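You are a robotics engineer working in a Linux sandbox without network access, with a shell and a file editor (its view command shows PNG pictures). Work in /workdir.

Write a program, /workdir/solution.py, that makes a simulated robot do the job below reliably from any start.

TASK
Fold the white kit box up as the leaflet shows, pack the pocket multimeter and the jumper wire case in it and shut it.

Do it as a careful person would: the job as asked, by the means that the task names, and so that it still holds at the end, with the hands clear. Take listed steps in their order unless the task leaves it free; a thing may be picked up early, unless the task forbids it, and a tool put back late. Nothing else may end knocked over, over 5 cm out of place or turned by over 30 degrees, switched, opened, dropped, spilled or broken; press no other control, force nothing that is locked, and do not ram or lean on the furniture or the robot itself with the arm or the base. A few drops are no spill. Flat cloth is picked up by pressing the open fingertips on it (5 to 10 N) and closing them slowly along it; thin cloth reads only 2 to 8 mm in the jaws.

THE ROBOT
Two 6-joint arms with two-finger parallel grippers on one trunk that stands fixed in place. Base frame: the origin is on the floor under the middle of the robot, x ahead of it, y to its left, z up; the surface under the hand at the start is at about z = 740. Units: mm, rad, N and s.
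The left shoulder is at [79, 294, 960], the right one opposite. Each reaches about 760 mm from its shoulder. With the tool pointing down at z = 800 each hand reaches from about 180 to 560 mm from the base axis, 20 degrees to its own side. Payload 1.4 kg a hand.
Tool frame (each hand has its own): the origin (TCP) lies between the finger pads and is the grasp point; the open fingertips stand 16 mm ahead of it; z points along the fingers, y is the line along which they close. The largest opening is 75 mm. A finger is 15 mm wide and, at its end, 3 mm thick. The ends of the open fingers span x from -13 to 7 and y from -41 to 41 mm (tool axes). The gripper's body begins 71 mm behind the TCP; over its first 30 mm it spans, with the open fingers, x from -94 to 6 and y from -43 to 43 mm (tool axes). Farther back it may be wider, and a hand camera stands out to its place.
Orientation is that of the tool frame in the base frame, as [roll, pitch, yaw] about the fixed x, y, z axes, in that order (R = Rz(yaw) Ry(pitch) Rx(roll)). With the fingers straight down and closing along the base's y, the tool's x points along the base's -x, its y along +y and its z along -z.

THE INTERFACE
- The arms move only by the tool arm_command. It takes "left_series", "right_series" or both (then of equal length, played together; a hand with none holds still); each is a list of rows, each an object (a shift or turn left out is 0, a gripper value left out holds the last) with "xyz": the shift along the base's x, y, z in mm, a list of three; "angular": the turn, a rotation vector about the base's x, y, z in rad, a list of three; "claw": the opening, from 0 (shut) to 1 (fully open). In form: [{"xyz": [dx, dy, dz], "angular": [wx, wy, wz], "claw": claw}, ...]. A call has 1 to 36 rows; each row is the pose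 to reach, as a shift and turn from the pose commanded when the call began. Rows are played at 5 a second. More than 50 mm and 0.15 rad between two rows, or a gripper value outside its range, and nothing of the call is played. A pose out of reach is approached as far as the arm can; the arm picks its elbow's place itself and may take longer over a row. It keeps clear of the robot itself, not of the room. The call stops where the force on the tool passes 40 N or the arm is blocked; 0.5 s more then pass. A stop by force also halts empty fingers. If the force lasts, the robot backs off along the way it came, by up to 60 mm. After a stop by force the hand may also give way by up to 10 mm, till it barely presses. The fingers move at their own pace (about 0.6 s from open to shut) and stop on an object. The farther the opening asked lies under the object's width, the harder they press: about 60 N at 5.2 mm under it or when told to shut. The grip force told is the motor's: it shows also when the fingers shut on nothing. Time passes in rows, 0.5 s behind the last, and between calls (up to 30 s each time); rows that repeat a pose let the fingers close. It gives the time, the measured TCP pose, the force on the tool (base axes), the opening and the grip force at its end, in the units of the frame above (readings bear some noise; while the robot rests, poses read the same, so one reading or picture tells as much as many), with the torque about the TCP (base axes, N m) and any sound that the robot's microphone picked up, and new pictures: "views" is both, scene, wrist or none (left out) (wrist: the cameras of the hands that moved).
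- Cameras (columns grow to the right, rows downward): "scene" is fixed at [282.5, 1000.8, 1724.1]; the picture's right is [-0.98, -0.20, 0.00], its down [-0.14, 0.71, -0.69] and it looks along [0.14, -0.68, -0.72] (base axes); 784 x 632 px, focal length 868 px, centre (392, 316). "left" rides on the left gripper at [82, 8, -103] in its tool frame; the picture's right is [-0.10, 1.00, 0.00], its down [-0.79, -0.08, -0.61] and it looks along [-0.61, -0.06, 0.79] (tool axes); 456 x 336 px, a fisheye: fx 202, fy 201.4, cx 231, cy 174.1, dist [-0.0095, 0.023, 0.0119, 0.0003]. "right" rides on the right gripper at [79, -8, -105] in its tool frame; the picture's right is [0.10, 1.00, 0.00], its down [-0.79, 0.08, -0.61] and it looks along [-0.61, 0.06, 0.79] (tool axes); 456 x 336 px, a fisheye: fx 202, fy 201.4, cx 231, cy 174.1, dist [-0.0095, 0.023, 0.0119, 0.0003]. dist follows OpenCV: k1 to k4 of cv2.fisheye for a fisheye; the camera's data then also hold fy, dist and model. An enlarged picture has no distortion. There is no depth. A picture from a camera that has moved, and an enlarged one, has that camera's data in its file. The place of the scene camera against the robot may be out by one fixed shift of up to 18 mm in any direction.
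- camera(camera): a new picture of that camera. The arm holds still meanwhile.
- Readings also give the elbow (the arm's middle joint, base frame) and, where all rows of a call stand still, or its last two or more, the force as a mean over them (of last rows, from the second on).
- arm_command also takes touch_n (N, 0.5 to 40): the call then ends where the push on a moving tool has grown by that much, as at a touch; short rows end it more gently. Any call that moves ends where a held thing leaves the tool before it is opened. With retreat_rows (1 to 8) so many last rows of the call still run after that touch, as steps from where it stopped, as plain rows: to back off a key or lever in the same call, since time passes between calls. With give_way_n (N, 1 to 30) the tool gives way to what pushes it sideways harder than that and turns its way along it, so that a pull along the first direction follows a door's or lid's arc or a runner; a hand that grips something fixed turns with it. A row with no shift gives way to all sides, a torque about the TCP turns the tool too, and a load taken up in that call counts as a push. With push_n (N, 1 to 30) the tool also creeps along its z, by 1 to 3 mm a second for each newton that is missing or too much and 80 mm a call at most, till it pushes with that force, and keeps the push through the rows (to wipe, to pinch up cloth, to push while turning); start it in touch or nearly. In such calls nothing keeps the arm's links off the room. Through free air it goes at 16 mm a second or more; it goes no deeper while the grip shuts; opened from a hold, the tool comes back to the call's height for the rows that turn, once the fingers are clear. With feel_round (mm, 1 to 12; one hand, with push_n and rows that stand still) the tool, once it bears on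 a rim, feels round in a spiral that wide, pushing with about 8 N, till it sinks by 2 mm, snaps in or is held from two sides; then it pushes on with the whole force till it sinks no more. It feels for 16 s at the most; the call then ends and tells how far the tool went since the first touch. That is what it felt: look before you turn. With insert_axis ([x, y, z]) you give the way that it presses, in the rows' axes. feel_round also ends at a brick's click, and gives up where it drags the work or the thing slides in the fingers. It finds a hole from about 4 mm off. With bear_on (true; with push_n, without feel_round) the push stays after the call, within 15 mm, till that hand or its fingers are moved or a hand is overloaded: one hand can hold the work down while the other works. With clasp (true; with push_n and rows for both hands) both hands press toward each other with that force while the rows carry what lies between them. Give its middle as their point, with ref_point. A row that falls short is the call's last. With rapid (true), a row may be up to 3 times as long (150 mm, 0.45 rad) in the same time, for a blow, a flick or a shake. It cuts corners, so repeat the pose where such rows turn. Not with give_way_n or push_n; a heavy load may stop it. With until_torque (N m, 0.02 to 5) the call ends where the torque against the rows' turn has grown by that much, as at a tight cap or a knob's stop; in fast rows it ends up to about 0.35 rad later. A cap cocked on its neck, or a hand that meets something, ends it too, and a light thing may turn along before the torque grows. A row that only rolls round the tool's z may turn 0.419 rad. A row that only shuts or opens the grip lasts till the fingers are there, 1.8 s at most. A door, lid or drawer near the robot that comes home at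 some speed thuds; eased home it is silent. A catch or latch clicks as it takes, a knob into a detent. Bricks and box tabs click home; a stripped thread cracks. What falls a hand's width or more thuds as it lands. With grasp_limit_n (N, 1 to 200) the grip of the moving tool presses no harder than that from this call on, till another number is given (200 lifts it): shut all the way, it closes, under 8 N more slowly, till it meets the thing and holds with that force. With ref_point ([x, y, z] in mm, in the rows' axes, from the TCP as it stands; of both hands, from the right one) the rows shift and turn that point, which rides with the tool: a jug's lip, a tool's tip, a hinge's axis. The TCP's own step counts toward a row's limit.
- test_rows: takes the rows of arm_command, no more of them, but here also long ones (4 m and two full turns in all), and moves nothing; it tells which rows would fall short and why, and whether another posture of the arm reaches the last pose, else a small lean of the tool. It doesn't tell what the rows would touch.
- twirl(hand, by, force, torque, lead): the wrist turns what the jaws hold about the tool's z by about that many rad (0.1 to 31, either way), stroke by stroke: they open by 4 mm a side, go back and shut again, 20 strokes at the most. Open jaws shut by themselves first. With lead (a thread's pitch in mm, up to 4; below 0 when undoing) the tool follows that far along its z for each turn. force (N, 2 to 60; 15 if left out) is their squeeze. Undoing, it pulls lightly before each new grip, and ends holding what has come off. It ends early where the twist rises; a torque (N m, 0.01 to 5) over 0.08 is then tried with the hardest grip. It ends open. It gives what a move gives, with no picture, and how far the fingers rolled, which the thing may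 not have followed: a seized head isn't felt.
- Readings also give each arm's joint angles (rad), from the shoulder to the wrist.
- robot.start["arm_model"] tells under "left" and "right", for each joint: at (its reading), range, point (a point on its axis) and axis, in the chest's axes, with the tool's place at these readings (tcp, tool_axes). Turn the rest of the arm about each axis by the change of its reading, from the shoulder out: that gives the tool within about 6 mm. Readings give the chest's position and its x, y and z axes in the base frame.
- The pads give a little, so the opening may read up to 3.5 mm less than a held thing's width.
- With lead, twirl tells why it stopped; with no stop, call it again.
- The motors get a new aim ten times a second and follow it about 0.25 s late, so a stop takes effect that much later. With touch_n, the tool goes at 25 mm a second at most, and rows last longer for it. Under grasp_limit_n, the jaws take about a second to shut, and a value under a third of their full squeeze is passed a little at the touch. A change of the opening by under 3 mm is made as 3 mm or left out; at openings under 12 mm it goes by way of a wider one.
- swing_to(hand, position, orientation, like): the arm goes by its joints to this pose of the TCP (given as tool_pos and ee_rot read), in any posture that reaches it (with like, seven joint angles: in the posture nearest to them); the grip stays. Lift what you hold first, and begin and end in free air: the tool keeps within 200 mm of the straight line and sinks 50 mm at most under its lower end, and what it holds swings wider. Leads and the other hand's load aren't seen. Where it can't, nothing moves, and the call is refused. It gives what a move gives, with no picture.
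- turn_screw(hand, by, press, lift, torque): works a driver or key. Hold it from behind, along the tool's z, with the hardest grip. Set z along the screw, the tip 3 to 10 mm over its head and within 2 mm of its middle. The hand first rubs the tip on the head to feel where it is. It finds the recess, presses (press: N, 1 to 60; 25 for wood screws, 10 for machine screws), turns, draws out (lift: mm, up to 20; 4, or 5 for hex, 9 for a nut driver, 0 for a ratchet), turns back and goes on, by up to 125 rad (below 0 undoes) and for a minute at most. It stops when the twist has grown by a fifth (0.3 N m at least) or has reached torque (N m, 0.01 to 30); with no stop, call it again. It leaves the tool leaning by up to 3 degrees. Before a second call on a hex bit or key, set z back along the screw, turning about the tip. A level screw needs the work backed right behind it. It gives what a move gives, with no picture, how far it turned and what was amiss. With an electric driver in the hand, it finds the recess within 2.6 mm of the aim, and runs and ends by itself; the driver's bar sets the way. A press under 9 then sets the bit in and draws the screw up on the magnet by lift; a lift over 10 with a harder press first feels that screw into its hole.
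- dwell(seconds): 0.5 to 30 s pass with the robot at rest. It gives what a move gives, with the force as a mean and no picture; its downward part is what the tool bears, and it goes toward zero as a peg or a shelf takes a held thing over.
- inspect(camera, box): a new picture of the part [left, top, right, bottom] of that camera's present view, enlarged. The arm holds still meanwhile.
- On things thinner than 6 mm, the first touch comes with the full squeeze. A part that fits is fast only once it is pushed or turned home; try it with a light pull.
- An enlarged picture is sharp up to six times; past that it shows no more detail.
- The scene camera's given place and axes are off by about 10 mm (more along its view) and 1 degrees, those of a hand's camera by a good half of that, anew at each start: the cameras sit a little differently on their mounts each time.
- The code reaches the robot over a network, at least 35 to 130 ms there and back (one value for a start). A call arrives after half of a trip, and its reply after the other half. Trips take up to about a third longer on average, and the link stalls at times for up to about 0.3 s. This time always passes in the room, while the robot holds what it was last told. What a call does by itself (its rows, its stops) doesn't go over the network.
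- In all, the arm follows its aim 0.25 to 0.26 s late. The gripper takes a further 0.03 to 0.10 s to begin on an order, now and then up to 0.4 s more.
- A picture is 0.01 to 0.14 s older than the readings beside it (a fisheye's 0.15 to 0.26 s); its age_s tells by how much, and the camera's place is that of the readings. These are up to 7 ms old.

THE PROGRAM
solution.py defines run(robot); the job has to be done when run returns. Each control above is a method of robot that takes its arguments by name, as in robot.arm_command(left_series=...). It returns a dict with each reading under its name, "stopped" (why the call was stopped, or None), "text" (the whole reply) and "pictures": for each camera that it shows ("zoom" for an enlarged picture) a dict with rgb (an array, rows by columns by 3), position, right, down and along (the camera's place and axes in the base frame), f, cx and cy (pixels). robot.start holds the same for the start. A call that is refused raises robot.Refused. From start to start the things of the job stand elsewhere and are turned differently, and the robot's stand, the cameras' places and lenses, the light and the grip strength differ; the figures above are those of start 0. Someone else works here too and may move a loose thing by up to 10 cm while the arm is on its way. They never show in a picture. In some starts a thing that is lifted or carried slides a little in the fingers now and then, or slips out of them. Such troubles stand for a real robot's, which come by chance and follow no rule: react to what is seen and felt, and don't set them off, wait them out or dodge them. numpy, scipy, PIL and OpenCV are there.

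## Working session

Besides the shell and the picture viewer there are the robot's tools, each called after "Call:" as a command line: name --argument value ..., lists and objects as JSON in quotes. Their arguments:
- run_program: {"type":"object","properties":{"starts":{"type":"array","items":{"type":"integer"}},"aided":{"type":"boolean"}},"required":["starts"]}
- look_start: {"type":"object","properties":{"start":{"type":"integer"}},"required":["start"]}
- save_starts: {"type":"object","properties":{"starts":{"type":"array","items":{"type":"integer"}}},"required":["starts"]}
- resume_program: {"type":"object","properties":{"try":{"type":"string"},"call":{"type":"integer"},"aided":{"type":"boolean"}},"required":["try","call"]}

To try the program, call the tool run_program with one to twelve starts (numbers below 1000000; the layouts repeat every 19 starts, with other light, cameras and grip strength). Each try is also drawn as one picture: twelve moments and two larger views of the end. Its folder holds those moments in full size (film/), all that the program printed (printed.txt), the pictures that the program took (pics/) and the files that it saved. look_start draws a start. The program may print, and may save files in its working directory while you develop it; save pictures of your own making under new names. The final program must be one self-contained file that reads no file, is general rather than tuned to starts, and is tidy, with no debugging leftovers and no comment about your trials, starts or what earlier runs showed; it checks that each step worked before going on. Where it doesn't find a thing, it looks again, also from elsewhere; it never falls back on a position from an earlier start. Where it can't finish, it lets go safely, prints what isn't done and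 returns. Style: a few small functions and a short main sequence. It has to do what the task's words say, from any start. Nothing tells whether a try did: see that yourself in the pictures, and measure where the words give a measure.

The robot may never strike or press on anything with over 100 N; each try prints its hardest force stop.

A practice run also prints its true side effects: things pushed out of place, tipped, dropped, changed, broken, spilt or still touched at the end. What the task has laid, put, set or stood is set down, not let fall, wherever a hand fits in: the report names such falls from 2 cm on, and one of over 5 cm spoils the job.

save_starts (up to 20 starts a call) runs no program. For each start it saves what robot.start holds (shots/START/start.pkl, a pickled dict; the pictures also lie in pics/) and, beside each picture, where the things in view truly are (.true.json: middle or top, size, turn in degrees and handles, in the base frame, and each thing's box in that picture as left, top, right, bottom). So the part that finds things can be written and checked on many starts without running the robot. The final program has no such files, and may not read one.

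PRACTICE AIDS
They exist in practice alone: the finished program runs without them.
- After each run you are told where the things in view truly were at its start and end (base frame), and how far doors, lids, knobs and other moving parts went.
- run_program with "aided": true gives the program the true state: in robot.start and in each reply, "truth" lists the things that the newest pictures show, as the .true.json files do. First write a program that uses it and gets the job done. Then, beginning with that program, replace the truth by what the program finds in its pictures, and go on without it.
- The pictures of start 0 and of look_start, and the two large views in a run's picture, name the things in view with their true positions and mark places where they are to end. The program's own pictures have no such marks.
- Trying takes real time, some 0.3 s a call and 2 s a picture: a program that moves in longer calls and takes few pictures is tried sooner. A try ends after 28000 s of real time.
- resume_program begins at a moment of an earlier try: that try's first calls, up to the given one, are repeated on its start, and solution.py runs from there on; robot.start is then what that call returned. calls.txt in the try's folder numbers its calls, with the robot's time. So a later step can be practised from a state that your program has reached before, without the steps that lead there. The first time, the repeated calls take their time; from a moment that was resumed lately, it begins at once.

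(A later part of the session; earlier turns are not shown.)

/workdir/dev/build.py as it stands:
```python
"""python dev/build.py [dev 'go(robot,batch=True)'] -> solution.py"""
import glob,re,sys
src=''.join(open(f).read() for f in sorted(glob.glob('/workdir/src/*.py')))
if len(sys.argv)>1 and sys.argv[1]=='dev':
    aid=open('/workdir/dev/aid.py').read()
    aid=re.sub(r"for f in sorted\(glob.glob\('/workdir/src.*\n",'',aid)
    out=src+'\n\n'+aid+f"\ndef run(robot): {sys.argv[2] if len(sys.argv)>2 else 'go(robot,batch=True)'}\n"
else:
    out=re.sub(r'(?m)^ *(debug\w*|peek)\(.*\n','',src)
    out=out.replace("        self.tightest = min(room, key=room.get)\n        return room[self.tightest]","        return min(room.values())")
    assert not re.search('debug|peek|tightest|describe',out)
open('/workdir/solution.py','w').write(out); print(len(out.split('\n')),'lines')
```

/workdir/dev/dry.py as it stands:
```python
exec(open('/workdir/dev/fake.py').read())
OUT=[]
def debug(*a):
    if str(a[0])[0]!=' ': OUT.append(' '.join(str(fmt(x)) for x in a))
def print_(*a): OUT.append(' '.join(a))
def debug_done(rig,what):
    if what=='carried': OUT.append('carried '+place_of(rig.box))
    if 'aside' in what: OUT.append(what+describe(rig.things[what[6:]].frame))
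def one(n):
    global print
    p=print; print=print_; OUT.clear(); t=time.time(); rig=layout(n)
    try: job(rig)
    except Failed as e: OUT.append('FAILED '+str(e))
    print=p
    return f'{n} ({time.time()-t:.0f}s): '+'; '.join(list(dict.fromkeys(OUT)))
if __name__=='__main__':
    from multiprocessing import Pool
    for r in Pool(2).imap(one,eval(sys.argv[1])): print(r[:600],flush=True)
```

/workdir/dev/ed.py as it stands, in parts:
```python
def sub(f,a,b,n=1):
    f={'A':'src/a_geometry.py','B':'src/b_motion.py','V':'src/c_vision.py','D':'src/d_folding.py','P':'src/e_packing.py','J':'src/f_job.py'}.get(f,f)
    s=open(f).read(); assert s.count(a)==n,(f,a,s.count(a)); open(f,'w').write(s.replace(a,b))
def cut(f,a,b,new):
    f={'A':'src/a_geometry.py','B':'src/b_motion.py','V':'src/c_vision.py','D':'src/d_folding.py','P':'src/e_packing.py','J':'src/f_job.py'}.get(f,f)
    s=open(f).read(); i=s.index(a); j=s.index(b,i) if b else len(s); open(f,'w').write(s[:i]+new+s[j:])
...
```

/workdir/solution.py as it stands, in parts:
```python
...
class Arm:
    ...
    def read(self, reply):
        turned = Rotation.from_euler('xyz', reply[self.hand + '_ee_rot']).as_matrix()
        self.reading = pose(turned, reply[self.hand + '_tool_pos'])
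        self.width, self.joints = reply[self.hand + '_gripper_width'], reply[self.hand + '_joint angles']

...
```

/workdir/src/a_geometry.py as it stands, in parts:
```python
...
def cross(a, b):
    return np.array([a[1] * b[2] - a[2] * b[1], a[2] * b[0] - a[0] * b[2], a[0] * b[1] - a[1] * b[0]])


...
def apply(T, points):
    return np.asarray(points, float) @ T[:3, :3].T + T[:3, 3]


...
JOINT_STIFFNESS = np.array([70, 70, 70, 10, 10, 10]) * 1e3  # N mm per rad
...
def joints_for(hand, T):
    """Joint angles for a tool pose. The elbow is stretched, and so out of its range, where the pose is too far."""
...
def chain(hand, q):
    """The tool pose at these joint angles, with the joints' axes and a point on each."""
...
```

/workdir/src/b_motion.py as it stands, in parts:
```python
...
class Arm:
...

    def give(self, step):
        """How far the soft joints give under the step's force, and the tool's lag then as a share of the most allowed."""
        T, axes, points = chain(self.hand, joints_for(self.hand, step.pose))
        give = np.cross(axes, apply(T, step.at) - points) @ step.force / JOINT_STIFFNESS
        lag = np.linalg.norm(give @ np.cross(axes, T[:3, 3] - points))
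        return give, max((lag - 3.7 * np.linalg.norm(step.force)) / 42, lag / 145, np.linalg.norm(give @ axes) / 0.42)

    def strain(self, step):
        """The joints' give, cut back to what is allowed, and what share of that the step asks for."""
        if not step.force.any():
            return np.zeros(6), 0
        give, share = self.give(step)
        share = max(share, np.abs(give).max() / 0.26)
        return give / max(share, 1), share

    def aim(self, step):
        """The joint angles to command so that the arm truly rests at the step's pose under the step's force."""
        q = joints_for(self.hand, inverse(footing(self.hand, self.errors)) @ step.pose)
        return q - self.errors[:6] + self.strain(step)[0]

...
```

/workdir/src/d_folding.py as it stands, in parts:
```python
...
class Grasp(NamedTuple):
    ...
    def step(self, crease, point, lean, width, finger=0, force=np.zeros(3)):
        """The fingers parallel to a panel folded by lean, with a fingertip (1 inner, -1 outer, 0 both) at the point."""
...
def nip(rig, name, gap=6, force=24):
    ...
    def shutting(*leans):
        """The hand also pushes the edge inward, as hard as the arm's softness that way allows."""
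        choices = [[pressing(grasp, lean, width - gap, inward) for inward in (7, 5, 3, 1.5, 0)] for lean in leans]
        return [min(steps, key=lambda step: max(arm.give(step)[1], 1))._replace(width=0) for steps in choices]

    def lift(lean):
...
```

```bash
cd /workdir && cat src/e_packing.py; cat dev/aid.py
```

```text
# ---------------------------------------------------------------- packing and shutting

SLOTS = {'pocket multimeter': (42, 4, CARD), 'jumper wire case': (-42, 4, CARD)}
ITEM_SOLE = np.array([(x, y, 0) for x in (-28, 0, 28) for y in np.linspace(-58, 58, 7)])


def gap(blocks, points):
    return min([block.gaps(np.pad(points, ((0, 0), (0, 1)))).min() for block in blocks], default=np.inf)


def taking(frame, flip, tilt, along, cant=0):
    """The step in which the open jaws stand astride a thing's width, tilted along its length and canted across it."""
    axes = (frame @ turn(X, tilt) @ turn(Y, cant) @ turn(Z, 90 * flip) @ turn(Y, 180))[:3, :3]
    return Step(pose(axes, apply(frame, (0, along, 4 + abs(tilt) / 8 + abs(cant) / 2)) - axes @ TIP), WIDEST)


def low_way(rig, name, take, put):
    """Steps that carry an item no higher than it must go to clear what lies on its way."""
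    blocks = rig.box.blocks() + [block for block in rig.things.values() if block.name != name]
    sole = apply(inverse(take.pose) @ rig.things[name].frame, ITEM_SOLE * (1.3, 1.1, 1))
    way = [chain('right', q)[0] for q in np.linspace(joints_for('right', take.pose), joints_for('right', put.pose), 16)]
    way = [shift(0, 0, take.pose[2, 3] - T[2, 3]) @ T for T in way]
    rises = [next((rise for rise in (18, 40) if gap(blocks, apply(T, sole) + rise * Z) > 11), 70) for T in way]
    return [Step(T, 0).lifted(max(rises[max(k - 1, 0):k + 2])) for k, T in enumerate(way)]


def bear(rig, name, steps, pace):
    """Lead the held item through the steps, but stop as soon as it is lost."""
    arm = rig.arms['right']
    for _ in range(3):
        steps = rig.play('right', steps, pace=pace)
        if arm.width < ITEM_SIZES[name][0] - 8:
            rig.things[name] = item_at(name, on_table(*arm.pose[:2, 3], heading(rig.things[name].frame)))
            raise Failed(f'the {name} slipped out')
        if not steps:
            return
    raise Failed(f'the {name} is held up')


def slid(rig, item, face):
    """How a held item has moved in the jaws since they showed this face. Both are given in the tool's frame."""
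    picture = Picture(rig, 'right')
    picture.frame = rig.arms['right'].mount
    frames = [item.frame @ shift(0, 0, rise) @ turn(X, pitch) for rise in range(-16, 9, 2) for pitch in range(-30, 31, 3)]
    found = recognise(item, face, picture, frames, 30) or item
    debug(' slid', (inverse(item.frame) @ found.frame)[:3, 3], np.degrees(rotvec((inverse(item.frame) @ found.frame)[:3, :3])))
    return found.frame @ inverse(item.frame)


def pick_up(rig, name, take):
    """Grip an item. Returns it in the tool's frame, with the face that it shows to the camera there."""
    arm, item = rig.arms['right'], rig.things[name]
    rig.move('right', [take.back(70), take.back(30)], pace=20, squeeze=FIRM)
    rig.settle('right', 1.5)
    rig.move('right', [take], pace=8)
    if abs(rig.grip('right', 0, 30) - ITEM_SIZES[name][0]) > 5:
        raise Failed(f'the jaws missed the {name}')
    peek(rig, 'taken', 'right')
    arm.trim *= 0
    picture, held = Picture(rig, 'right'), item._replace(frame=inverse(take.pose) @ item.frame)
    picture.frame = arm.mount
    return held, face_of(held, picture)


def set_down(rig, name, put):
    loose = put._replace(width=ITEM_SIZES[name][0] + 10)
    bear(rig, name, [put.lifted(12)], 15)
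    rig.settle('right', 1.5)
    bear(rig, name, [put.lifted(-2)._replace(force=-2 * Z)], 4)
    peek(rig, 'down', 'right')
    rig.grip('right', loose.width)
    rig.move('right', [loose.back(70)], pace=20)


def transfer(rig, name, goals):
    """Pick an item up and set it down at one of the goals, which are pairs of cost and frame."""
    def taking_room(way):
        take = taking(rig.things[name].frame, *way)
        return rig.alone('right', [take, take.back(70)], but=[name])

    def putting_room(put):
        return rig.alone('right', [put.lifted(70), put._replace(width=ITEM_SIZES[name][0] + 10)], but=[name])

    ways = [(abs(tilt) / 4 + along / 4 + abs(cant), (flip, tilt, along * -np.sign(tilt), cant))
            for flip in (1, -1) for tilt in (0, 15, -15, 30, -30, 45, -45, 55, -55) for along in (0, 25, 38)[:3 if tilt else 1]
            for cant in (0, 6, -6, 12, -12)]
    rooms = {way: taking_room(way) for _, way in ways}
    options = [(cost + extra, (goal, way)) for cost, way in ways if rooms[way] > -2 for extra, goal in goals]
    goal, way = best_of('carry the ' + name, options, lambda c: min(rooms[c[1]], putting_room(taking(c[0], *c[1][:3]))))
    rig.worker = 'right'
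    rig.park('left')
    rig.travel('right', taking(rig.things[name].frame, *way).back(70))
    rig.astray.add(name)
    picture = Picture(rig, 'right')
    if not spot(rig, name, picture) or taking_room(way) < -2:
        raise Failed(f'the {name} is not where it was')
    rig.faces[name] = face_of(rig.things[name], picture)
    take, put = taking(rig.things[name].frame, *way), taking(goal, *way[:3])._replace(width=0)
    held, face = pick_up(rig, name, take)
    bear(rig, name, low_way(rig, name, take, put), 25)
    peek(rig, 'carried', 'right')
    level = put._replace(pose=put.pose @ inverse(slid(rig, held, face)))
    set_down(rig, name, level if putting_room(level) > 0 else put.moved(level.pose[:3, 3] - put.pose[:3, 3]))
    rig.things[name] = item_at(name, goal)
    seek(rig, name)


def set_aside(rig, name, boxes):
    """Put an item where the right hand reaches it well, clear of the box in each of these places."""
    blocks = sum((box.blocks() for box in boxes), [block for block in rig.things.values() if block.name != name])
    spots = sorted(itertools.product(range(280, 541, 20), range(-400, -179, 20), range(0, 180, 45)),
                   key=lambda spot: np.hypot(spot[0] - 380, spot[1] + 260))
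    free = (spot for spot in spots for sole in [apply(on_table(*spot), ITEM_SOLE)]
            if on_top(rig.table, sole).min() > 12 and gap(blocks, sole + 2 * Z) > 32)
    transfer(rig, name, [(k / 4, on_table(x, y, yaw + turned))
                         for k, (x, y, yaw) in enumerate(itertools.islice(free, 12)) for turned in (0, 180)])


def pack(rig, name):
    try:
        transfer(rig, name, [(0, rig.box.frame @ shift(*SLOTS[name]) @ turn(Z, yaw)) for yaw in (0, 180)])
    except NoRoom:
        set_aside(rig, name, [rig.box])


def pushing(box, axes, wall, lid, radius):
    """The step in which a finger's back bears on the lid from behind."""
    frame = box.folded({'back wall': wall, 'lid': lid}).frames['lid']
    if wall + lid >= 90:
        return touching(axes, apply(frame, (0, 128.7 + radius, 0)), frame[:3, 2])
    corner = apply(frame, (0, 283, 0))
    return touching(axes, corner - (153 - radius) * Z + 3 * box.frame[:3, 1], -box.frame[:3, 1])


def horn_at(box, tilt, roll, x, depth=8):
    """The step in which the shut fingers lie over the front wall's inner edge, as a ramp for the flap."""
    axes = pointing(heading(box.frame) - 90, tilt, roll)
    under = np.array([-1.5, -np.sign(axes[2, 1]) * (3.2 + depth * 0.22), 16 - depth])
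    return Step(pose(axes, apply(box.frame, (x, -73.9, 51.5)) - axes @ under), 0)


def shut_lid(rig, name):
    """The left hand swings the lid over and presses it down, while the right one guides its flap in."""
    def horning(choice):
        horn, outward = horn_at(rig.box, *choice), -6 * rig.box.frame[:3, 1]
        return [horn.moved(30 * Z - outward), horn.moved(-outward)], [horn._replace(force=-2 * Z), horn.back(40)]

    def closing(choice):
        box, (roll, lean) = rig.box, choice
        wall, lid = box.angles['back wall'], box.angles[name]

        def at(wall, lid):
            share = np.clip((wall + lid - 100) / 50, 0, 1)
            return pushing(box, pointing(heading(box.frame) + 90, lean * share, roll), wall, lid, 125 - 20 * share)

        first = at(wall, lid).moved(22 * box.frame[:3, 1])
        up = [at(angle, lid) for angle in np.linspace(wall, 90, 5)]
        return [first.lifted(50), first], up + [at(90, angle) for angle in np.linspace(lid, 68, 8)], [at(90, 78), at(90, 90)]

    def room(choice):
        horn, (coming, over, down) = horning(choice[0])[1], closing(choice[1])
        return min(rig.clearance('left', (coming + over)[::2] + down, moving=['back wall'], mate=rig.arms['right'].bulk(horn)),
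                   rig.alone('right', horn))

    options = [(tilt - 30 + abs(x) / 8 + (lean - 25) / 3, ((tilt, flip, x), (roll, lean))) for tilt, flip, x, roll, lean
               in itertools.product((30, 35), (90, -90), (0, -25, 25), (90, -90), (25, 35))]
    choice = best_of('shut the lid', options, room)
    coming, (horn, withdrawn) = approach(rig, 'right', horning, choice[0])
    rig.move('right', coming, pace=8, squeeze=FIRM)
    rig.settle('right')
    rig.move('right', [horn], pace=3)
    peek(rig, 'horn', 'right')
    coming, over, (almost, shut) = approach(rig, 'left', closing, choice[1])
    ahead = -rig.box.frame[:3, 1]
    rig.belief.expect({'back wall': 50, name: 30}, 12)
    rig.move('left', coming, pace=15, squeeze=FIRM)
    rig.move('left', over, pace=12)
    peek(rig, 'over', 'left')
    for force in (2, 5, 8, 12):
        rig.move('left', [almost._replace(force=force * (ahead / 4 - Z))], pace=8, rest=2)
    peek(rig, 'pressed', 'left')
    rig.move('left', [shut._replace(force=8 * (ahead / 3 - Z))], pace=8)
    rig.move('right', [withdrawn], pace=5)
    peek(rig, 'out', 'left')
    rig.park('right')
    rig.move('left', [shut._replace(force=12 * (ahead / 3 - Z))], pace=8)
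    rig.wait(6)
    rig.move('left', [shut], pace=10)
    rig.move('left', [shut.lifted(12)], pace=4)
    rig.move('left', [shut.lifted(90)], pace=10)
    rig.belief.expect({'back wall': 88, name: 93}, 3)
# development harness: builds the namespace from src/*.py and compares with the truth where it is given
import glob,pickle,os,json,time,sys
for f in sorted(glob.glob('/workdir/src/*.py')): exec(compile(open(f).read(),f,'exec'))
np.set_printoptions(suppress=True,precision=1,linewidth=200)
RIG=[None]; QUIET=[' ']; PEEK=[True]; FITS=[]
def fmt(a):
    if isinstance(a,(float,np.floating)): return round(float(a),1)
    if isinstance(a,tuple): return tuple(fmt(x) for x in a)
    if isinstance(a,dict): return {k:fmt(v) for k,v in a.items()}
    return a
def debug(*a):
    line=' '.join(str(fmt(x)) for x in a)
    if line[0] not in QUIET and not BATCH[0]: print(line,flush=True)
    if LOGFILE[0]: open(LOGFILE[0],'a').write(line+'\n')
LOGFILE=[None]; BATCH=[False]
_print=print
def print(*a,**k):
    if LOGFILE[0] and not k: open(LOGFILE[0],'a').write('PRINT '+' '.join(map(str,a))+'\n')
    _print(*a,**k)
def describe(o):
    if isinstance(o,np.ndarray) and o.shape==(4,4): return f'@{o[0,3]:.0f},{o[1,3]:.0f},{heading(o):.0f}'
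    if isinstance(o,Step): return f"z{np.round(o.pose[:3,2],2).tolist()} x{np.round(o.pose[:3,0],2).tolist()}".replace(' ','')
    if isinstance(o,tuple): return ' '.join(str(describe(x)) for x in o)
    return fmt(o)
TRUTH={}; HIDE=[]
def true_box(reply):
    new={t['name'].replace('white kit box','').strip() or 'base':t for t in reply.get('truth') or []}
    TRUTH.update(new)
    if 'base' not in TRUTH: return None
    ang={k:t['now'] for k,t in TRUTH.items() if 'now' in t}
    b=TRUTH['base']; x0=np.r_[b['centre'][:2],b['yaw']]
    flat=Box(pose(),ang)
    loc=[];tgt=[]
    for k,t in new.items():
        if 'pivot' in t:
            a=flat.crease(k); loc.append((a[:3,3],a[:3,2])); tgt.append(t['pivot'])
    def res(x):
        B=on_table(*x); out=[x[:2]-x0[:2],[(x[2]-x0[2])*.7]]
        for (p,a),t in zip(loc,tgt): out.append(np.cross(apply(B,p)-t,B[:3,:3]@a))
        return np.concatenate(out)
    return Box(on_table(*least_squares(res,x0).x),ang)
SHORT=lambda k:''.join(w[0] for w in k.split())+('' if k!='lid flap' else 'p')
LONG={SHORT(k):k for k in PANELS}
def place_of(box): return f"{box.frame[0,3]:.0f},{box.frame[1,3]:.0f},{heading(box.frame):.1f}"
def show(box): return place_of(box)+' '+' '.join(f'{SHORT(k)}={v:.0f}' for k,v in box.angles.items() if abs(v)>1)
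def off(rig,box):
    "truth where it differs from the belief"
    if box is None: return ''
    d=inverse(rig.box.frame)@box.frame
    return f"| d{d[0,3]:.0f},{d[1,3]:.0f},{heading(d):.1f} "+(f"z{TRUTH['base']['centre'][2]} " if TRUTH['base']['centre'][2]>742 else '')+' '.join(f'{SHORT(k)}={v:.0f}' for k,v in box.angles.items() if abs(v-rig.box.angles[k])>2.5)
def debug_reply(rig,reply):
    rig.reply=reply
    for l in reply['text'].split('\n'):
        if not re.match('left|right|chest|time|stop',l): debug('TEXT',l[:150])
RES=[]
def debug_fit(picture,pixels,fitting,surprise,res):
    RES.append((fitting.mean(),np.median(np.abs(res)),surprise))
    FITS.append(f'{fitting.sum()}/{len(fitting)}s{surprise:.0f}')
    if LOGFILE[0] and hasattr(picture,'number'):
        im=cv2.resize(picture.rgb,None,fx=2,fy=2).astype('u1')[...,::-1].copy()
        for p,f in zip(pixels,fitting): cv2.circle(im,tuple(np.int32((2*p+.5)*8)),10,(255,0,0) if f else (0,0,255),-1,cv2.LINE_AA,3)
        cv2.imwrite(f'fit{picture.number:03d}.jpg',im)
def fits():
    s=' '.join(FITS); FITS.clear(); return s
def debug_look(rig,picture): debug(' look',picture.number,fits(),show(rig.box),off(rig,rig.seen))
_init=Picture.__init__
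def _picture(self,rig,hand):
    robot=rig.robot
    class Spy:
        def camera(s,**k):
            r=robot.camera(**k); rig.seen=true_box(r); return r
        def dwell(s,**k): return robot.dwell(**k)
    rig.robot=Spy()
    try: _init(self,rig,hand)
    finally: rig.robot=robot
    rig.shots=self.number=getattr(rig,'shots',0)+1
    if LOGFILE[0]: pickle.dump(({**vars(self),'rgb':self.rgb.astype('f2')},dump(rig),rig.seen and (rig.seen.frame,rig.seen.angles)),open(f'shot{self.number:03d}.pkl','wb'))
Picture.__init__=_picture
def peek(rig,tag,hand):
    box=true_box(rig.robot.camera(camera=hand)) if PEEK[0] and TRUTH and tag[0]!=' ' else None
    a=rig.arms[hand]; B=inverse(rig.box.frame); e=B[:3,:3]@(a.pose[:3,3]-a.step.pose[:3,3]); de=np.degrees(B[:3,:3]@rotvec(a.pose[:3,:3]@a.step.pose[:3,:3].T))
    s=f"{hand[0]} {apply(B@a.pose,(5,a.width/2,16))}{apply(B@a.pose,(5,-a.width/2,16))} e{e}{de} w{a.width} F{np.round(rig.reply[hand+'_contact_force']).astype(int)} t{np.round(np.degrees(a.trim)).astype(int) if a.trim.any() else ''}"
    debug(f" [{rig.reply['time_s']}]",tag,' '.join(s.split()),off(rig,box))
def key(r): return '/workdir/dev/states/'+'_'.join(f'{v:.1f}' for v in [r['time_s'],*r['left_tool_pos'],*r['right_tool_pos'],*r['left_ee_rot'][:0]])+'.pkl'
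def nums(f): return np.array(os.path.basename(f)[:-4].split('_'),float)
def dump(rig):
    D={k:v for k,v in vars(rig).items() if k not in('robot','arms','belief','things','seen','reply')}
    return D,{h:{**vars(a),'step':tuple(a.step)} for h,a in rig.arms.items()},(rig.belief.mean,rig.belief.spread),{k:tuple(b) for k,b in rig.things.items()},TRUTH
def restore(rig,S):
    vars(rig).update(S[0]); rig.belief.update(*S[2]); rig.things={k:Block(*b) for k,b in S[3].items()}; TRUTH.update(S[4])
    for h,a in S[1].items(): vars(rig.arms[h]).update(a); rig.arms[h].step=Step(*a['step'])
def debug_done(rig,what):
    "a checkpoint"
    debug(f"[{rig.reply['time_s']}] #{getattr(rig,'shots',0)}",what,fits(),'>',*[f'{SHORT(k)}={v:.0f}' for k,v in rig.box.angles.items() if abs(v-LAST.get(k,0))>2.5],place_of(rig.box),off(rig,getattr(rig,'seen',None)))
    LAST.update(rig.box.angles)
    if LOGFILE[0]: pickle.dump(dump(rig),open(key(rig.reply),'wb'))
    if LOGFILE[0] and STOP and STOP[0] in what:
        STOP[1]-=1
        if STOP[1]<=0: raise Enough
class Enough(Exception): pass
STOP=[]
_Rig,_run=Rig,run
def job(rig):
    global Rig,STAGES
    Rig=lambda robot: rig; keep=STAGES
    def first(rig):
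        if rig.table is None: survey(rig); debug_done(rig,'survey')
    STAGES=(('finding the things',first),)+STAGES[1:]
    try: _run(rig.robot)
    finally: Rig,STAGES=_Rig,keep
def go(robot,stop=None,count=1,f=None,batch=False):
    BATCH[0]=batch
    if stop: STOP[:]=[stop,count]
    try: (f or job)(begin(robot))
    except Enough: pass
    except Failed as e: print('FAILED',e)
LAST={}
def begin(robot):
    rig=Rig(robot); RIG[0]=rig; rig.reply=robot.start; LOGFILE[0]='log.txt'
    if robot.start['time_s']>0:
        near=[f for f in sorted(glob.glob('/workdir/dev/states/*.pkl'),key=os.path.getmtime) if (np.abs(nums(f)-nums(key(robot.start)))<[1.5]+[.6]*6).all()]
        restore(rig,pickle.load(open(near[-1],'rb'))); LAST.update(rig.box.angles)
    return rig
def debug_travel(rig,hand,way,room):
    if room<4: rig.clearance(hand,way,working=False); debug('travel',hand,room,rig.tightest)
def debug_plan(what,choice,room_of):
    if choice is not None:
        r=room_of(choice); debug('plan' if r<3 else ' plan',what,describe(choice),r,RIG[0].tightest)

def debug_stop(rig,hand,reply,part):
    arm=rig.arms[hand]; row=re.search(r'row (\d+)',reply['stopped'] or reply['text']); k=min(int(row[1]),len(part))-1 if row else 0
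    q=joints_for(hand,part[k][0]); m=joints_for(hand,arm.reading)
    debug('STOP',reply['time_s'],(reply['stopped'] or '')[11:75],[l[-32:] for l in reply['text'].split('\n') if 'reach' in l],f'{k+1}/{len(part)}','q',np.round(np.degrees(q)).astype(int),'dq',np.round(np.degrees(q-m)).astype(int),'gap',round(np.linalg.norm(part[k][0][:3,3]-arm.reading[:3,3])),'F',np.round(reply[hand+'_contact_force']).astype(int))
```

```bash
cd /workdir && for d in runs/091_*; do echo $d; grep -n "STOP" -B1 $d/log.txt | grep -v '^--' | cut -c1-170 | head -14; done | head -120
```

```text
runs/091_start10
95- [725.0] over r [-47.5 -55.6 33.6][ -47.6 -103.9 34.1] e[-2.3 -3. -3.6][-0.7 0.7 -0.2] w48.3 F[0 0 6] t | d9,2,0.5 fw=90 wt=12 iw=113
96:STOP 731.6  ['; short by 4.0 mm and 0.017 rad)'] 5/5 q [ 48  34 121  15 104  41] dq [ 0  5  3  2 -1  0] gap 65 F [-1  0 19]
124- [905.9]  closed l [122. 206.3 -8.1][ 73. 206. -4.4] e[-3.1 -1.9 -8.1][-0.4 0.6 0.3] w49.1 F[ 9 0 25] t[0 0 0 0 0 0] 
125:STOP 915.5 row 15 (right hand): the force on the tool passed its limit at 4 [] 15/15 q [ 15  41 120  26  89 -69] dq [ 0  6  4 16 -7  3] gap 136 F [ 0 -1  5]
128- [938.9] rocked l [114. 207.2 5.8][ 79.9 206.9 -4.1] e[ -2.7 -0.9 -11. ][-0.8 0.1 0.4] w35.5 F[ 6 1 16] t[0 0 0 0 0 0] | d5,2,1.7 rlw=21
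129:STOP 940.7 row 2 (left hand): the arm was blocked (hand on something outsid [] 2/2 q [ 15  41 120  26  89 -68] dq [ 1  6  5 17 -8  3] gap 145 F [1 0 0]
131- [964.5] rocked l [108.8 206.9 9.1][ 75.9 206.7 -3.9] e[ -5.7 -1. -12.4][-1. 1.8 0. ] w35.4 F[ 6 0 15] t[0 0 0 0 0 0] | d3,1,2.1 rlw=37
132:STOP 966.4 row 2 (left hand): the arm was blocked (hand on something outsid [] 2/2 q [ 16  37 127  16  92 -68] dq [ 0  5  5 15 -7  4] gap 137 F [0 1 1]
134- [990.4] rocked l [108.4 206.1 9. ][ 76.2 205.9 -4. ] e[ -5.9 -1.8 -12.5][-1.3 1.4 0.1] w34.8 F[ 6 0 15] t[0 0 0 0 0 0] | d3,1,1.9 rlw=44
135:STOP 992.2 row 2 (left hand): the arm was blocked (hand on something outsid [] 2/2 q [ 17  37 128  16  92 -68] dq [ 1  5  5 17 -7  4] gap 140 F [0 1 1]
139- plan look z[0.0,-0.0,-1.0]x[-0.1,0.99,-0.0] 25.0 strain
140:STOP 1027.2  [' short by 20.0 mm and 0.087 rad)'] 25/26 q [-36  -1  87  73  90   0] dq [-36 -11  24 -13 -34 -24] gap 144 F [-2 -1 -2]
runs/091_start11
42- [288.2] rocked l [110.3 44.2 0.6][78.7 44.4 -7. ] e[-13.4 -2. -15.5][-0.6 3.2 -0.5] w32.5 F[ 4 0 17] t[ 0 -1 0 0 0 0] | d1,-4,-0.6 rs=6
43:STOP 290.0 row 2 (left hand): the arm was blocked (hand on something outsid [] 2/2 q [ 33  56  91  39  87 -58] dq [ 1  7  5 13 -8  4] gap 140 F [1 0 0]
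46- [324.1]  closed l [136.4 44.3 -11.2][74.2 44.4 -6.7] e[ -4.5 -2.2 -10. ][ 0.1 0.8 -0.1] w62.4 F[ 6 -1 24] t[0 0 1 0 0 0] 
47:STOP 336.9 row 25 (left hand): the arm was blocked (hand on something outsi [] 25/25 q [ 35  51 101  29  90 -57] dq [ 1  6  5 13 -8  3] gap 136 F [0 0 1]
49- [350.6]  closed l [132.6 44.3 -11.1][77.1 44.5 -6.9] e[ -4.9 -2.1 -10. ][ 0.1 0.9 -0.2] w55.7 F[10 -4 23] t[0 0 0 0 0 0] 
50:STOP 363.0 row 25 (left hand): the arm was blocked (hand on something outsi [] 25/25 q [ 34  52 100  29  90 -58] dq [ 1  6  5 13 -8  3] gap 140 F [0 0 1]
52- [376.6]  closed l [132.6 44.5 -11.5][74.3 44.7 -7.1] e[ -6.4 -1.9 -10.4][ 0.2 0.9 -0.2] w58.5 F[ 5 -1 24] t[0 0 1 0 0 0] 
53:STOP 389.9 row 25 (left hand): the arm was blocked (hand on something outsi [] 25/25 q [ 35  52 101  29  91 -57] dq [ 1  6  5 14 -9  3] gap 142 F [-1  1  2]
103- [757.6] propped l [-52. -62.7 -2.3][-52.1 -70.3 8. ] e[-2.2 0.8 -8. ][ 1.5 -0.4 0.2] w12.9 F[ 1 1 20] t | d3,-3,0.2 
104:STOP 758.7 row 3 (right hand): the force on the tool passed its limit at 40 [] 3/8 q [34 65 60 58 91 33] dq [0 2 0 0 1 0] gap 21 F [5 4 0]
113- [785.2] push l [-50.1 -59. 3.1][-50.5 -67.3 14.7] e[ 1.1 -1.1 -2.1][ 0.5 -0.9 0.3] w14.3 F[0 0 1] t | d-0,-6,0.0 wt=86 iw=78
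114:STOP 787.0  ['; short by 6.0 mm and 0.017 rad)'] 5/10 q [ 27  47 121 -17  42  37] dq [ 0  2  3 10 10 -9] gap 69 F [0 1 2]
164- [918.3] push l [-50.1 -58.3 -1.9][-50.7 -65.8 8.2] e[ 0.9 -0.2 -7.5][ 1.6 -2. 0.2] w12.6 F[ 0 1 17] t | d-2,-9,0.2 wt=86 iw=78
165:STOP 921.2 row 10 (right hand): the force on the tool passed its limit at 4 [] 10/10 q [ 27  45 120 -20  36  39] dq [ 0  0  0 -1  0  1] gap 2 F [-1  0  1]
runs/091_start13
33- [255.8] rocked l [82.2 34.2 -7.2][82.2 34.2 -7.2] e[-24.8 0.7 -19.4][ 0.3 5.7 -1.3] w0.0 F[ 4 -1 12] t[ 0 0 -1 0 0 0] | d-7,0,0.0 rs=4
34:STOP 257.8 row 2 (left hand): the arm was blocked (hand on something outsid [] 2/2 q [ 26  50 100  31  96 103] dq [ 1  6  4 14  2 -3] gap 141 F [0 1 0]
36- [279.8] rocked l [79.3 34.2 -7.5][91.8 34.1 -4.9] e[-21.9 0.7 -18.5][ 0.1 4.7 -0.7] w12.8 F[ 4 -3 14] t[0 0 0 0 0 0] | d-9,1,0.2 rs=5
37:STOP 282.0 row 2 (left hand): the arm was blocked (hand on something outsid [] 2/2 q [ 26  50 101  30  96 103] dq [ 1  6  5 15  2 -3] gap 144 F [0 1 1]
39- [303.3] rocked l [82.2 32.9 -7.1][82.2 32.9 -7.1] e[-24.9 -0.6 -19.3][ 0.2 5.5 -1.4] w0.0 F[ 2 -1 14] t[ 0 0 -1 0 0 0] | d-10,1,0.3 rs=6
40:STOP 305.2 row 2 (left hand): the arm was blocked (hand on something outsid [] 2/2 q [ 26  50 100  30  96 103] dq [ 0  6  4 15  2 -3] gap 143 F [-1  1  0]
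42- [327.3] rocked l [80.3 33.1 -7.7][121.3 33.1 3.3] e[ -7.5 -0.2 -14.7][-0.6 1.6 -0.2] w42.5 F[ 5 -2 14] t[ 0 -1 0 -1 0 0] | d-11,2,0.7 rs=19
43:STOP 329.1 row 2 (left hand): the arm was blocked (hand on something outsid [] 2/2 q [ 26  49 101  30  96 103] dq [ 1  6  4 15  2 -3] gap 140 F [-1  0  1]
44- [342.2]  closed l [ 80.4 31.8 -10. ][128.7 31.3 -14. ] e[ -5.1 -2. -13.1][ 0.1 1.3 -0.6] w48.5 F[ 7 -2 19] t[ 0 0 -1 0 0 0] 
45:STOP 354.0 row 25 (left hand): the arm was blocked (hand on something outsi [] 25/25 q [ 27  45 109  19  97 104] dq [ 0  5  4 14  2 -3] gap 130 F [-2  2  2]
59- [430.8]  closed l [ 73.4 31.9 -10.5][135.1 31.1 -14.9] e[ -5.5 -2.1 -13.7][ 0.2 0.8 -0.7] w61.9 F[ 6 -2 21] t[0 0 1 0 0 0] 
60:STOP 440.9 row 15 (left hand): the arm was blocked; the commanded pose is n [] 15/15 q [ 25  49 103  29  96 104] dq [ 1  5  5 15  3 -2] gap 142 F [-1  1  2]
63- [463.9] rocked l [78.9 32.2 -8.8][121.3 31.7 2.5] e[ -8.1 -1.4 -15.6][-0.3 1.7 -0.7] w43.9 F[ 6 -1 13] t[0 0 0 0 0 0] | d-12,-0,0.3 rs=27
64:STOP 465.7 row 2 (left hand): the arm was blocked (hand on something outsid [] 2/2 q [ 25  49 102  29  96 103] dq [ 1  6  5 15  2 -3] gap 143 F [0 0 1]
runs/091_start14
37- [264.3] taken r [-136. -323.6 3.5][ -82.6 -328.2 3.4] e[-1.2 -0.6 -0.6][-0.1 0.1 0.1] w53.6 F[1 0 0] t[0 0 0 0 0 0] | d1,1,-0.1 
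38:STOP 267.3 row 6 (right hand): the held thing left the tool; the commanded  [] 6/16 q [ 28  22 122  35  88 -58] dq [-1  0  0  0  0  4] gap 5 F [-1  1 -1]
62- look 28 109/140s1 362,73,2.5 rs=94 ls=-1 rfe=-39 rbe=-39 | d0,3,0.1 
63:STOP 364.2 row 6 (right hand): the force on the tool passed its limit at 40 [] 6/6 q [ 64  58  86  36  92 -26] dq [ -2   7   4 -10   2  -2] gap 68 F [0 2 0]
65- [365.6] rocked r [-149.4 -9. 0. ][-84.8 -9.2 1.4] e[0. 0. 0.][0. 0. 0.] w64.6 F[-1 0 1] t | d-0,3,-0.1 
66:STOP 374.6  [' short by 11.0 mm and 0.017 rad)'] 4/5 q [ 67  55  86  41  87 -24] dq [ 0  5  2 -2 -3  1] gap 52 F [ 2  0 12]
68- [375.6] rocked r [-148.5 -5.1 -1.8][-73.9 -5. 2.1] e[0. 0. 0.][0. 0. 0.] w74.7 F[-1 -1 0] t | d-0,3,-0.1 
69:STOP 384.7  [' short by 10.0 mm and 0.017 rad)'] 4/5 q [ 67  55  86  41  87 -24] dq [ 0  4  2 -2 -2  0] gap 45 F [ 2  2 12]
71- [385.5] rocked r [-150.5 -3.5 -1.9][-76.1 -3.3 1.9] e[0. 0. 0.][0. 0. 0.] w74.5 F[ 1 -2 0] t | d-0,3,-0.1 
72:STOP 393.7  [' short by 14.0 mm and 0.035 rad)'] 4/4 q [ 67  55  86  41  87 -24] dq [ 0  5  2 -2 -3  1] gap 50 F [ 1  3 14]
89- [511.3]  closed r [-138.6 -6.3 -5.4][-79.8 -6.8 -2.9] e[ 1.1 -0.3 -5.1][ 1. 0.9 -0.5] w58.9 F[-4 0 22] t 
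90:STOP 522.1 row 18 (right hand): the force on the tool passed its limit at 4 [] 18/25 q [ 55  75  51  61  75 -40] dq [ -3   8   0 -14   8  -5] gap 95 F [0 2 0]
runs/091_start17
109- [841.6]  closed l [121.6 205.5 -10.2][ 74.9 205.3 -6.5] e[ -2.3 -2.6 -10.1][-0.6 0.9 0.3] w46.8 F[ 6 -2 22] t[ 0 0 -1 1 0 0] 
110:STOP 852.2 row 15 (left hand): the arm was blocked (hand on something outsi [] 15/15 q [ 13  42 117  26  88 -77] dq [ 0  5  5 15 -6  3] gap 140 F [-1  0  1]
112- [863.8]  closed l [121.4 205.6 -10.4][ 74.1 205.1 -6.7] e[ -2.8 -2.7 -10.3][-0.5 0.8 0.6] w47.4 F[ 7 -1 23] t[0 0 0 0 0 0] 
113:STOP 874.0 row 15 (left hand): the arm was blocked (hand on something outsi [] 15/15 q [ 13  42 118  26  89 -77] dq [ 0  6  5 15 -6  3] gap 139 F [ 1 -1  0]
115- [885.5]  closed l [120.3 204.5 -10.3][ 74.8 204.4 -6.7] e[ -3.1 -3.6 -10.3][-0.6 0.9 0.2] w45.6 F[ 4 -1 23] t[0 0 0 0 0 0] 
116:STOP 895.8 row 15 (left hand): the arm was blocked (hand on something outsi [] 15/15 q [ 13  42 117  26  89 -77] dq [ 0  6  4 15 -6  3] gap 132 F [-2  0  3]
118- [907.1]  closed l [120.3 205.6 -10. ][ 74.2 205.3 -6.5] e[ -3.3 -2.5 -10. ][-0.8 0.8 0.4] w46.2 F[ 6 -2 24] t[0 0 0 0 0 0] 
119:STOP 917.8 row 15 (left hand): the arm was blocked (hand on something outsi [] 15/15 q [ 13  42 118  26  89 -77] dq [ 0  6  4 16 -6  3] gap 140 F [1 0 0]
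121- [931.4]  closed l [122.5 205.5 -10.1][ 73.1 205.3 -6.4] e[ -2.8 -2.6 -10.1][-0.7 0.6 0.3] w49.6 F[ 9 -2 23] t[0 0 0 0 0 0] 
122:STOP 942.0 row 15 (left hand): the arm was blocked (hand on something outsi [] 15/15 q [ 13  41 118  26  89 -77] dq [ 0  5  5 16 -6  3] gap 137 F [ 0  0 -1]
130- plan hold the box z[-0.01,0.71,-0.71]x[-1.0,-0.02,-0.0] 23.6 strain
131:STOP 965.3  ['; short by 5.0 mm and 0.105 rad)'] 6/26 q [ 52  22 123  -3  80 -40] dq [ -4  -5  10  18 -12   7] gap 131 F [ 0 -2  0]
133- [990.0]  closed l [119.6 205.3 -10.5][ 73.2 205.1 -6.8] e[ -4.2 -2.8 -10.4][-0.7 0.9 0.3] w46.6 F[ 5 0 24] t[0 0 0 0 0 0] 
134:STOP 1001.2 row 15 (left hand): the arm was blocked; the commanded pose is n [] 15/15 q [ 13  42 118  26  89 -78] dq [ 0  5  5 15 -6  3] gap 135 F [1 1 1]
runs/091_start18
116- [902.8] rocked l [118.1 221.7 8. ][ 71. 221.6 -4.7] e[ -4.8 -1.3 -10.4][-0.8 1.3 0.1] w48.7 F[ 7 -1 18] t[ 0 0 0 -1 0 0] | d3,-2,0.2 wt=81 iw=98 rlw=26
117:STOP 904.6 row 2 (left hand): the arm was blocked (hand on something outsid [] 2/2 q [ 10  43 116  27  86 -81] dq [ 0  6  5 14 -6  3] gap 144 F [-1  0  0]
118- [914.9]  closed l [122.1 221.6 -9. ][ 73.6 221.1 -5.3] e[-2.7 -1.8 -9.3][-0.2 0.7 0.6] w48.7 F[ 6 -1 24] t[0 0 0 0 0 0] 
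119:STOP 927.6 row 25 (left hand): the arm was blocked (hand on something outsi [] 25/25 q [ 11  39 123  16  88 -80] dq [ 0  5  5 16 -4  3] gap 136 F [0 0 0]
121- [941.2]  closed l [118.2 221.1 -9. ][ 73.5 220.9 -5.5] e[-4.7 -2.1 -9.4][-0.5 0.8 0.3] w44.9 F[ 6 0 25] t[0 0 0 0 0 0] 
122:STOP 953.4 row 25 (left hand): the arm was blocked (hand on something outsi [] 25/25 q [ 11  39 124  16  88 -80] dq [ 0  5  5 15 -5  2] gap 134 F [-2  1  1]
124- [966.5]  closed l [118.3 223.6 -9.1][ 74.1 223.1 -5.5] e[-4.3 0.3 -9.5][-0.4 1. 0.5] w44.4 F[ 4 -1 24] t[0 0 0 0 0 0] 
125:STOP 978.7 row 25 (left hand): the arm was blocked (hand on something outsi [] 25/25 q [ 11  39 123  16  88 -80] dq [ 0  5  5 14 -4  2] gap 131 F [-2  1  1]
127- [992.3]  closed l [123.5 222.2 -8.9][ 73.5 222. -5.3] e[-2.2 -1. -9.3][-0.4 0.5 0.3] w50.2 F[ 7 -1 23] t[0 0 0 0 0 0] 
128:STOP 1004.9 row 25 (left hand): the arm was blocked (hand on something outsi [] 25/25 q [ 11  39 123  17  88 -81] dq [ 0  4  4 17 -4  2] gap 136 F [-1 -1  2]
138- plan move the box right side left 0 0 -1 24.0 joints
139:STOP 1053.9  ['m; short by 12.0 mm and 0.0 rad)'] 8/11 q [ 54  30 125 -11  87 -58] dq [ 0 -7  9 21 -1  4] gap 120 F [ 0 -1  0]
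runs/091_start3
52- [324.3]  closed l [75.2 34.1 -6.1][135.9 33.1 -10.2] e[-4.3 -0.1 -9.2][ 0.5 0.4 -1. ] w60.8 F[ 6 -1 22] t[ 0 -1 1 0 0 0] 
53:STOP 330.9 row 9 (left hand): the arm was blocked (hand on something outsid [] 9/9 q [ 22  57  88  45  93 100] dq [ 1  6  5 13  3 -2] gap 137 F [-2  1  2]
55- [344.0]  closed l [81.3 34. -6. ][133. 33.6 -9.7] e[-2.6 0.3 -8.9][ 0. 0.8 -0.5] w51.8 F[ 8 -3 21] t[ 0 0 -1 0 0 0] 
56:STOP 350.5 row 9 (left hand): the arm was blocked (hand on something outsid [] 9/9 q [ 22  57  87  46  93 100] dq [ 1  6  5 12  4 -2] gap 132 F [-2  1  1]
58- [363.1]  closed l [78.2 34.2 -5.8][133.1 33.3 -9.7] e[-4.1 0.1 -8.8][ 0.4 0.7 -0.9] w55.0 F[ 7 -2 19] t[0 0 0 0 0 0] 
59:STOP 369.6 row 9 (left hand): the arm was blocked (hand on something outsid [] 9/9 q [ 22  57  88  46  93 100] dq [ 1  6  5 14  3 -2] gap 136 F [-2  2  1]
61- [382.2]  closed l [78.4 33.9 -5.3][132.4 33.2 -9.2] e[-4.4 -0. -8.3][ 0.2 0.7 -0.8] w54.1 F[ 6 -1 16] t[ 0 0 1 -1 0 0] 
62:STOP 389.2 row 9 (left hand): the arm was blocked (hand on something outsid [] 9/9 q [ 22  57  89  46  92 100] dq [ 1  6  5 14  3 -2] gap 138 F [0 0 1]
64- [401.6]  closed l [82. 33.3 -4.8][130.5 33. -8.3] e[-3.5 -0.3 -7.6][ 0. 0.8 -0.4] w48.6 F[ 4 0 16] t[0 0 0 0 0 0] 
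65:STOP 408.1 row 9 (left hand): the arm was blocked (hand on something outsid [] 9/9 q [ 22  57  88  47  92 100] dq [ 1  6  5 15  3 -3] gap 136 F [ 3 -2  0]
80- [483.7]  closed l [134.9 39.3 -10.6][78.7 39.8 -6.4] e[-3. -0.7 -9.6][ 0.9 0.9 -0.6] w56.3 F[ 2 0 24] t[ 0 1 -1 1 0 0] 
81:STOP 491.0 row 9 (left hand): the arm was blocked (hand on something outsid [] 9/9 q [ 29  59  84  44  78 -69] dq [ 1  7  5 12 -4  2] gap 141 F [1 0 0]
83- [501.9]  closed l [134.9 37.9 -10. ][78.8 38.4 -6. ] e[-3. -1.8 -9.1][-0. 0.7 -0.4] w56.3 F[ 7 -1 22] t[ 0 1 -1 1 0 0] 
84:STOP 511.9 row 15 (left hand): the arm was blocked (hand on something outsi [] 15/15 q [ 29  54  93  36  79 -68] dq [ 1  6  4 16 -4  2] gap 143 F [ 3 -1  3]
runs/091_start4
30- [239.7]  closed l [135.6 38.4 -11.7][76.5 38.9 -7.5] e[ -3.8 -1.6 -10.7][ 0.7 0.7 -0.5] w59.2 F[ 9 -2 24] t[0 0 0 0 0 0] 
31:STOP 250.4 row 15 (left hand): the arm was blocked (hand on something outsi [] 15/15 q [ 30  52  98  31  81 -61] dq [ 0  7  4 11 -3  2] gap 127 F [0 0 0]
33- [264.0]  closed l [132.8 38.1 -11.2][78.6 38.5 -7.3] e[ -4.1 -1.8 -10.3][ 0.2 0.8 -0.5] w54.4 F[ 8 -2 23] t[0 0 0 0 0 0] 
34:STOP 274.1 row 15 (left hand): the arm was blocked (hand on something outsi [] 15/15 q [ 29  52  97  31  81 -61] dq [ 1  6  5 14 -3  2] gap 141 F [-1  2  3]
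36- [286.4]  closed l [131.2 38.3 -11.4][77.8 38.7 -7.1] e[ -5.2 -1.8 -10.3][ 0.9 1.2 -0.6] w53.6 F[ 2 0 24] t[0 0 0 0 0 0] 
37:STOP 297.1 row 15 (left hand): the arm was blocked (hand on something outsi [] 15/15 q [ 30  52  97  31  81 -61] dq [ 1  6  5 14 -4  2] gap 141 F [4 0 2]
39- [310.8]  closed l [130.9 38.3 -11.5][76.6 38.8 -7.5] e[ -6. -1.6 -10.6][ 0.6 0.9 -0.5] w54.4 F[ 4 -1 24] t[0 0 0 0 0 0] 
40:STOP 321.0 row 15 (left hand): the arm was blocked (hand on something outsi [] 15/15 q [ 30  52  98  31  81 -61] dq [ 1  6  4 15 -3  2] gap 142 F [ 2 -1  6]
42- [333.8]  closed l [130.6 38.9 -11.6][77.9 39.4 -7.6] e[ -5.5 -1. -10.7][ 0.5 1.1 -0.7] w52.8 F[ 4 0 25] t[0 0 0 0 0 0] 
43:STOP 344.5 row 15 (left hand): the arm was blocked (hand on something outsi [] 15/15 q [ 30  52  97  31  81 -61] dq [ 1  6  5 15 -4  2] gap 143 F [0 0 2]
115- [887.2] rocked l [ 76.7 226.9 -6.1][ 81. 226.8 -5.2] e[-19.6 1.7 -16.7][ 0. 4.5 -0.2] w4.4 F[ 1 0 17] t[0 0 0 0 0 0] | d-1,-1,0.1 wt=80 rlw=6
116:STOP 889.2 row 2 (left hand): the arm was blocked (hand on something outsid [] 2/2 q [ -5  46 109  29  92  82] dq [ 0  6  5 15  6 -3] gap 142 F [1 0 1]
117- [901.8]  closed l [ 74.1 226.7 -7.7][121.1 226.3 -11.5] e[ -2.9 1.2 -10.9][ 0.2 1. -0.6] w47.2 F[ 6 0 24] t[0 0 0 0 0 0] 
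118:STOP 911.9 row 15 (left hand): the arm was blocked (hand on something outsi [] 15/15 q [ -4  47 109  29  92  82] dq [ 0  6  5 15  5 -3] gap 141 F [-1 -1  1]
runs/091_start5
115- [833.6]  closed l [120.7 223.4 -7.9][ 71. 222.8 -4.2] e[-4.7 -0. -7.8][-0.2 0.6 0.7] w49.8 F[ 6 -1 25] t[0 0 0 0 0 0] 
116:STOP 843.9 row 15 (left hand): the arm was blocked (hand on something outsi [] 15/15 q [ 11  43 116  29  89 -74] dq [ 0  5  5 16 -6  3] gap 141 F [0 0 1]
118- [855.2]  closed l [119.8 222.9 -8.4][ 73.8 222.6 -4.6] e[-3.7 -0.4 -8.3][-0.1 1. 0.3] w46.1 F[ 5 1 25] t[0 0 0 0 0 0] 
119:STOP 865.8 row 15 (left hand): the arm was blocked (hand on something outsi [] 15/15 q [ 11  43 115  29  89 -75] dq [ 0  6  5 14 -6  2] gap 130 F [-2  0  1]
121- [879.7]  closed l [120. 221.7 -8.1][ 73.3 221.4 -4.4] e[-3.9 -1.6 -8.1][-0.2 0.8 0.4] w46.8 F[ 8 0 26] t[0 0 0 0 0 0] 
```

```bash
cd /workdir && cat dev/ed.py && python - <<'E'
import sys; sys.path.insert(0,'dev')
from ed import *
cut(B,'    def give(self, step):','    def aim(self, step):','''    def give(self, step):
        """How far the soft joints give under the step's force, and how far the tool then lags and turns."""
        T, axes, points = chain(self.hand, joints_for(self.hand, step.pose))
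        give = np.cross(axes, apply(T, step.at) - points) @ step.force / JOINT_STIFFNESS
        return give, np.linalg.norm(give @ np.cross(axes, T[:3, 3] - points)), np.linalg.norm(give @ axes)

    def strain(self, step):
        """The joints' give, cut back to what is allowed, and what share of that the step asks for."""
        if not step.force.any():
            return np.zeros(6), 0
        give, lag, angle = self.give(step)
        share = max(lag / 145, angle / 0.42, np.abs(give).max() / 0.26)
        return give / max(share, 1), share

    def softness(self, step):
        """An arm that lags far under little force is stopped as blocked. What share of that lag the step asks for."""
        return max((self.give(step)[1] - 3.7 * np.linalg.norm(step.force)) / 42, self.strain(step)[1], 1)

''')
sub(D,'''        return [min(steps, key=lambda step: max(arm.give(step)[1], 1))._replace(width=0) for steps in choices]
''','''        best = [min(steps, key=arm.softness) for steps in choices]
        return [step._replace(width=0, force=step.force / arm.softness(step)) for step in best]
''')
E
sed -n 60,82p src/b_motion.py; OMP_NUM_THREADS=1 python dev/dry.py "[3,4,9,15]"
```

```text
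def sub(f,a,b,n=1):
    f={'A':'src/a_geometry.py','B':'src/b_motion.py','V':'src/c_vision.py','D':'src/d_folding.py','P':'src/e_packing.py','J':'src/f_job.py'}.get(f,f)
    s=open(f).read(); assert s.count(a)==n,(f,a,s.count(a)); open(f,'w').write(s.replace(a,b))
def cut(f,a,b,new):
    f={'A':'src/a_geometry.py','B':'src/b_motion.py','V':'src/c_vision.py','D':'src/d_folding.py','P':'src/e_packing.py','J':'src/f_job.py'}.get(f,f)
    s=open(f).read(); i=s.index(a); j=s.index(b,i) if b else len(s); open(f,'w').write(s[:i]+new+s[j:])
A,B,V,D,P,J='ABVDPJ'

    @property
    def pose(self):
        return true_pose(self.hand, self.reading, self.errors)

    def give(self, step):
        """How far the soft joints give under the step's force, and how far the tool then lags and turns."""
        T, axes, points = chain(self.hand, joints_for(self.hand, step.pose))
        give = np.cross(axes, apply(T, step.at) - points) @ step.force / JOINT_STIFFNESS
        return give, np.linalg.norm(give @ np.cross(axes, T[:3, 3] - points)), np.linalg.norm(give @ axes)

    def strain(self, step):
        """The joints' give, cut back to what is allowed, and what share of that the step asks for."""
        if not step.force.any():
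            return np.zeros(6), 0
        give, lag, angle = self.give(step)
        share = max(lag / 145, angle / 0.42, np.abs(give).max() / 0.26)
        return give / max(share, 1), share

    def softness(self, step):
        """An arm that lags far under little force is stopped as blocked. What share of that lag the step asks for."""
        return max((self.give(step)[1] - 3.7 * np.linalg.norm(step.force)) / 42, self.strain(step)[1], 1)

3 (36s): aside jumper wire case@500,-220,135; aside pocket multimeter@360,-220,0; carried 402,55,-10.0; carried 382,55,-2.0; The box is folded up, packed and shut.
4 (33s): carried 397,55,-10.0; carried 382,55,-2.0; The box is folded up, packed and shut.
9 (33s): carried 382,55,-2.0; The box is folded up, packed and shut.
15 (33s): carried 382,55,-2.0; The box is folded up, packed and shut.
```

```bash
cd /workdir && cp -r src dev/src_093 && python dev/build.py dev 'go(robot,batch=True)' && python -c "import ast;ast.parse(open('solution.py').read())" && tail -5 solution.py
```

```text
2109 lines
    arm=rig.arms[hand]; row=re.search(r'row (\d+)',reply['stopped'] or reply['text']); k=min(int(row[1]),len(part))-1 if row else 0
    q=joints_for(hand,part[k][0]); m=joints_for(hand,arm.reading)
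    debug('STOP',reply['time_s'],(reply['stopped'] or '')[11:75],[l[-32:] for l in reply['text'].split('\n') if 'reach' in l],f'{k+1}/{len(part)}','q',np.round(np.degrees(q)).astype(int),'dq',np.round(np.degrees(q-m)).astype(int),'gap',round(np.linalg.norm(part[k][0][:3,3]-arm.reading[:3,3])),'F',np.round(reply[hand+'_contact_force']).astype(int))

def run(robot): go(robot,batch=True)
```

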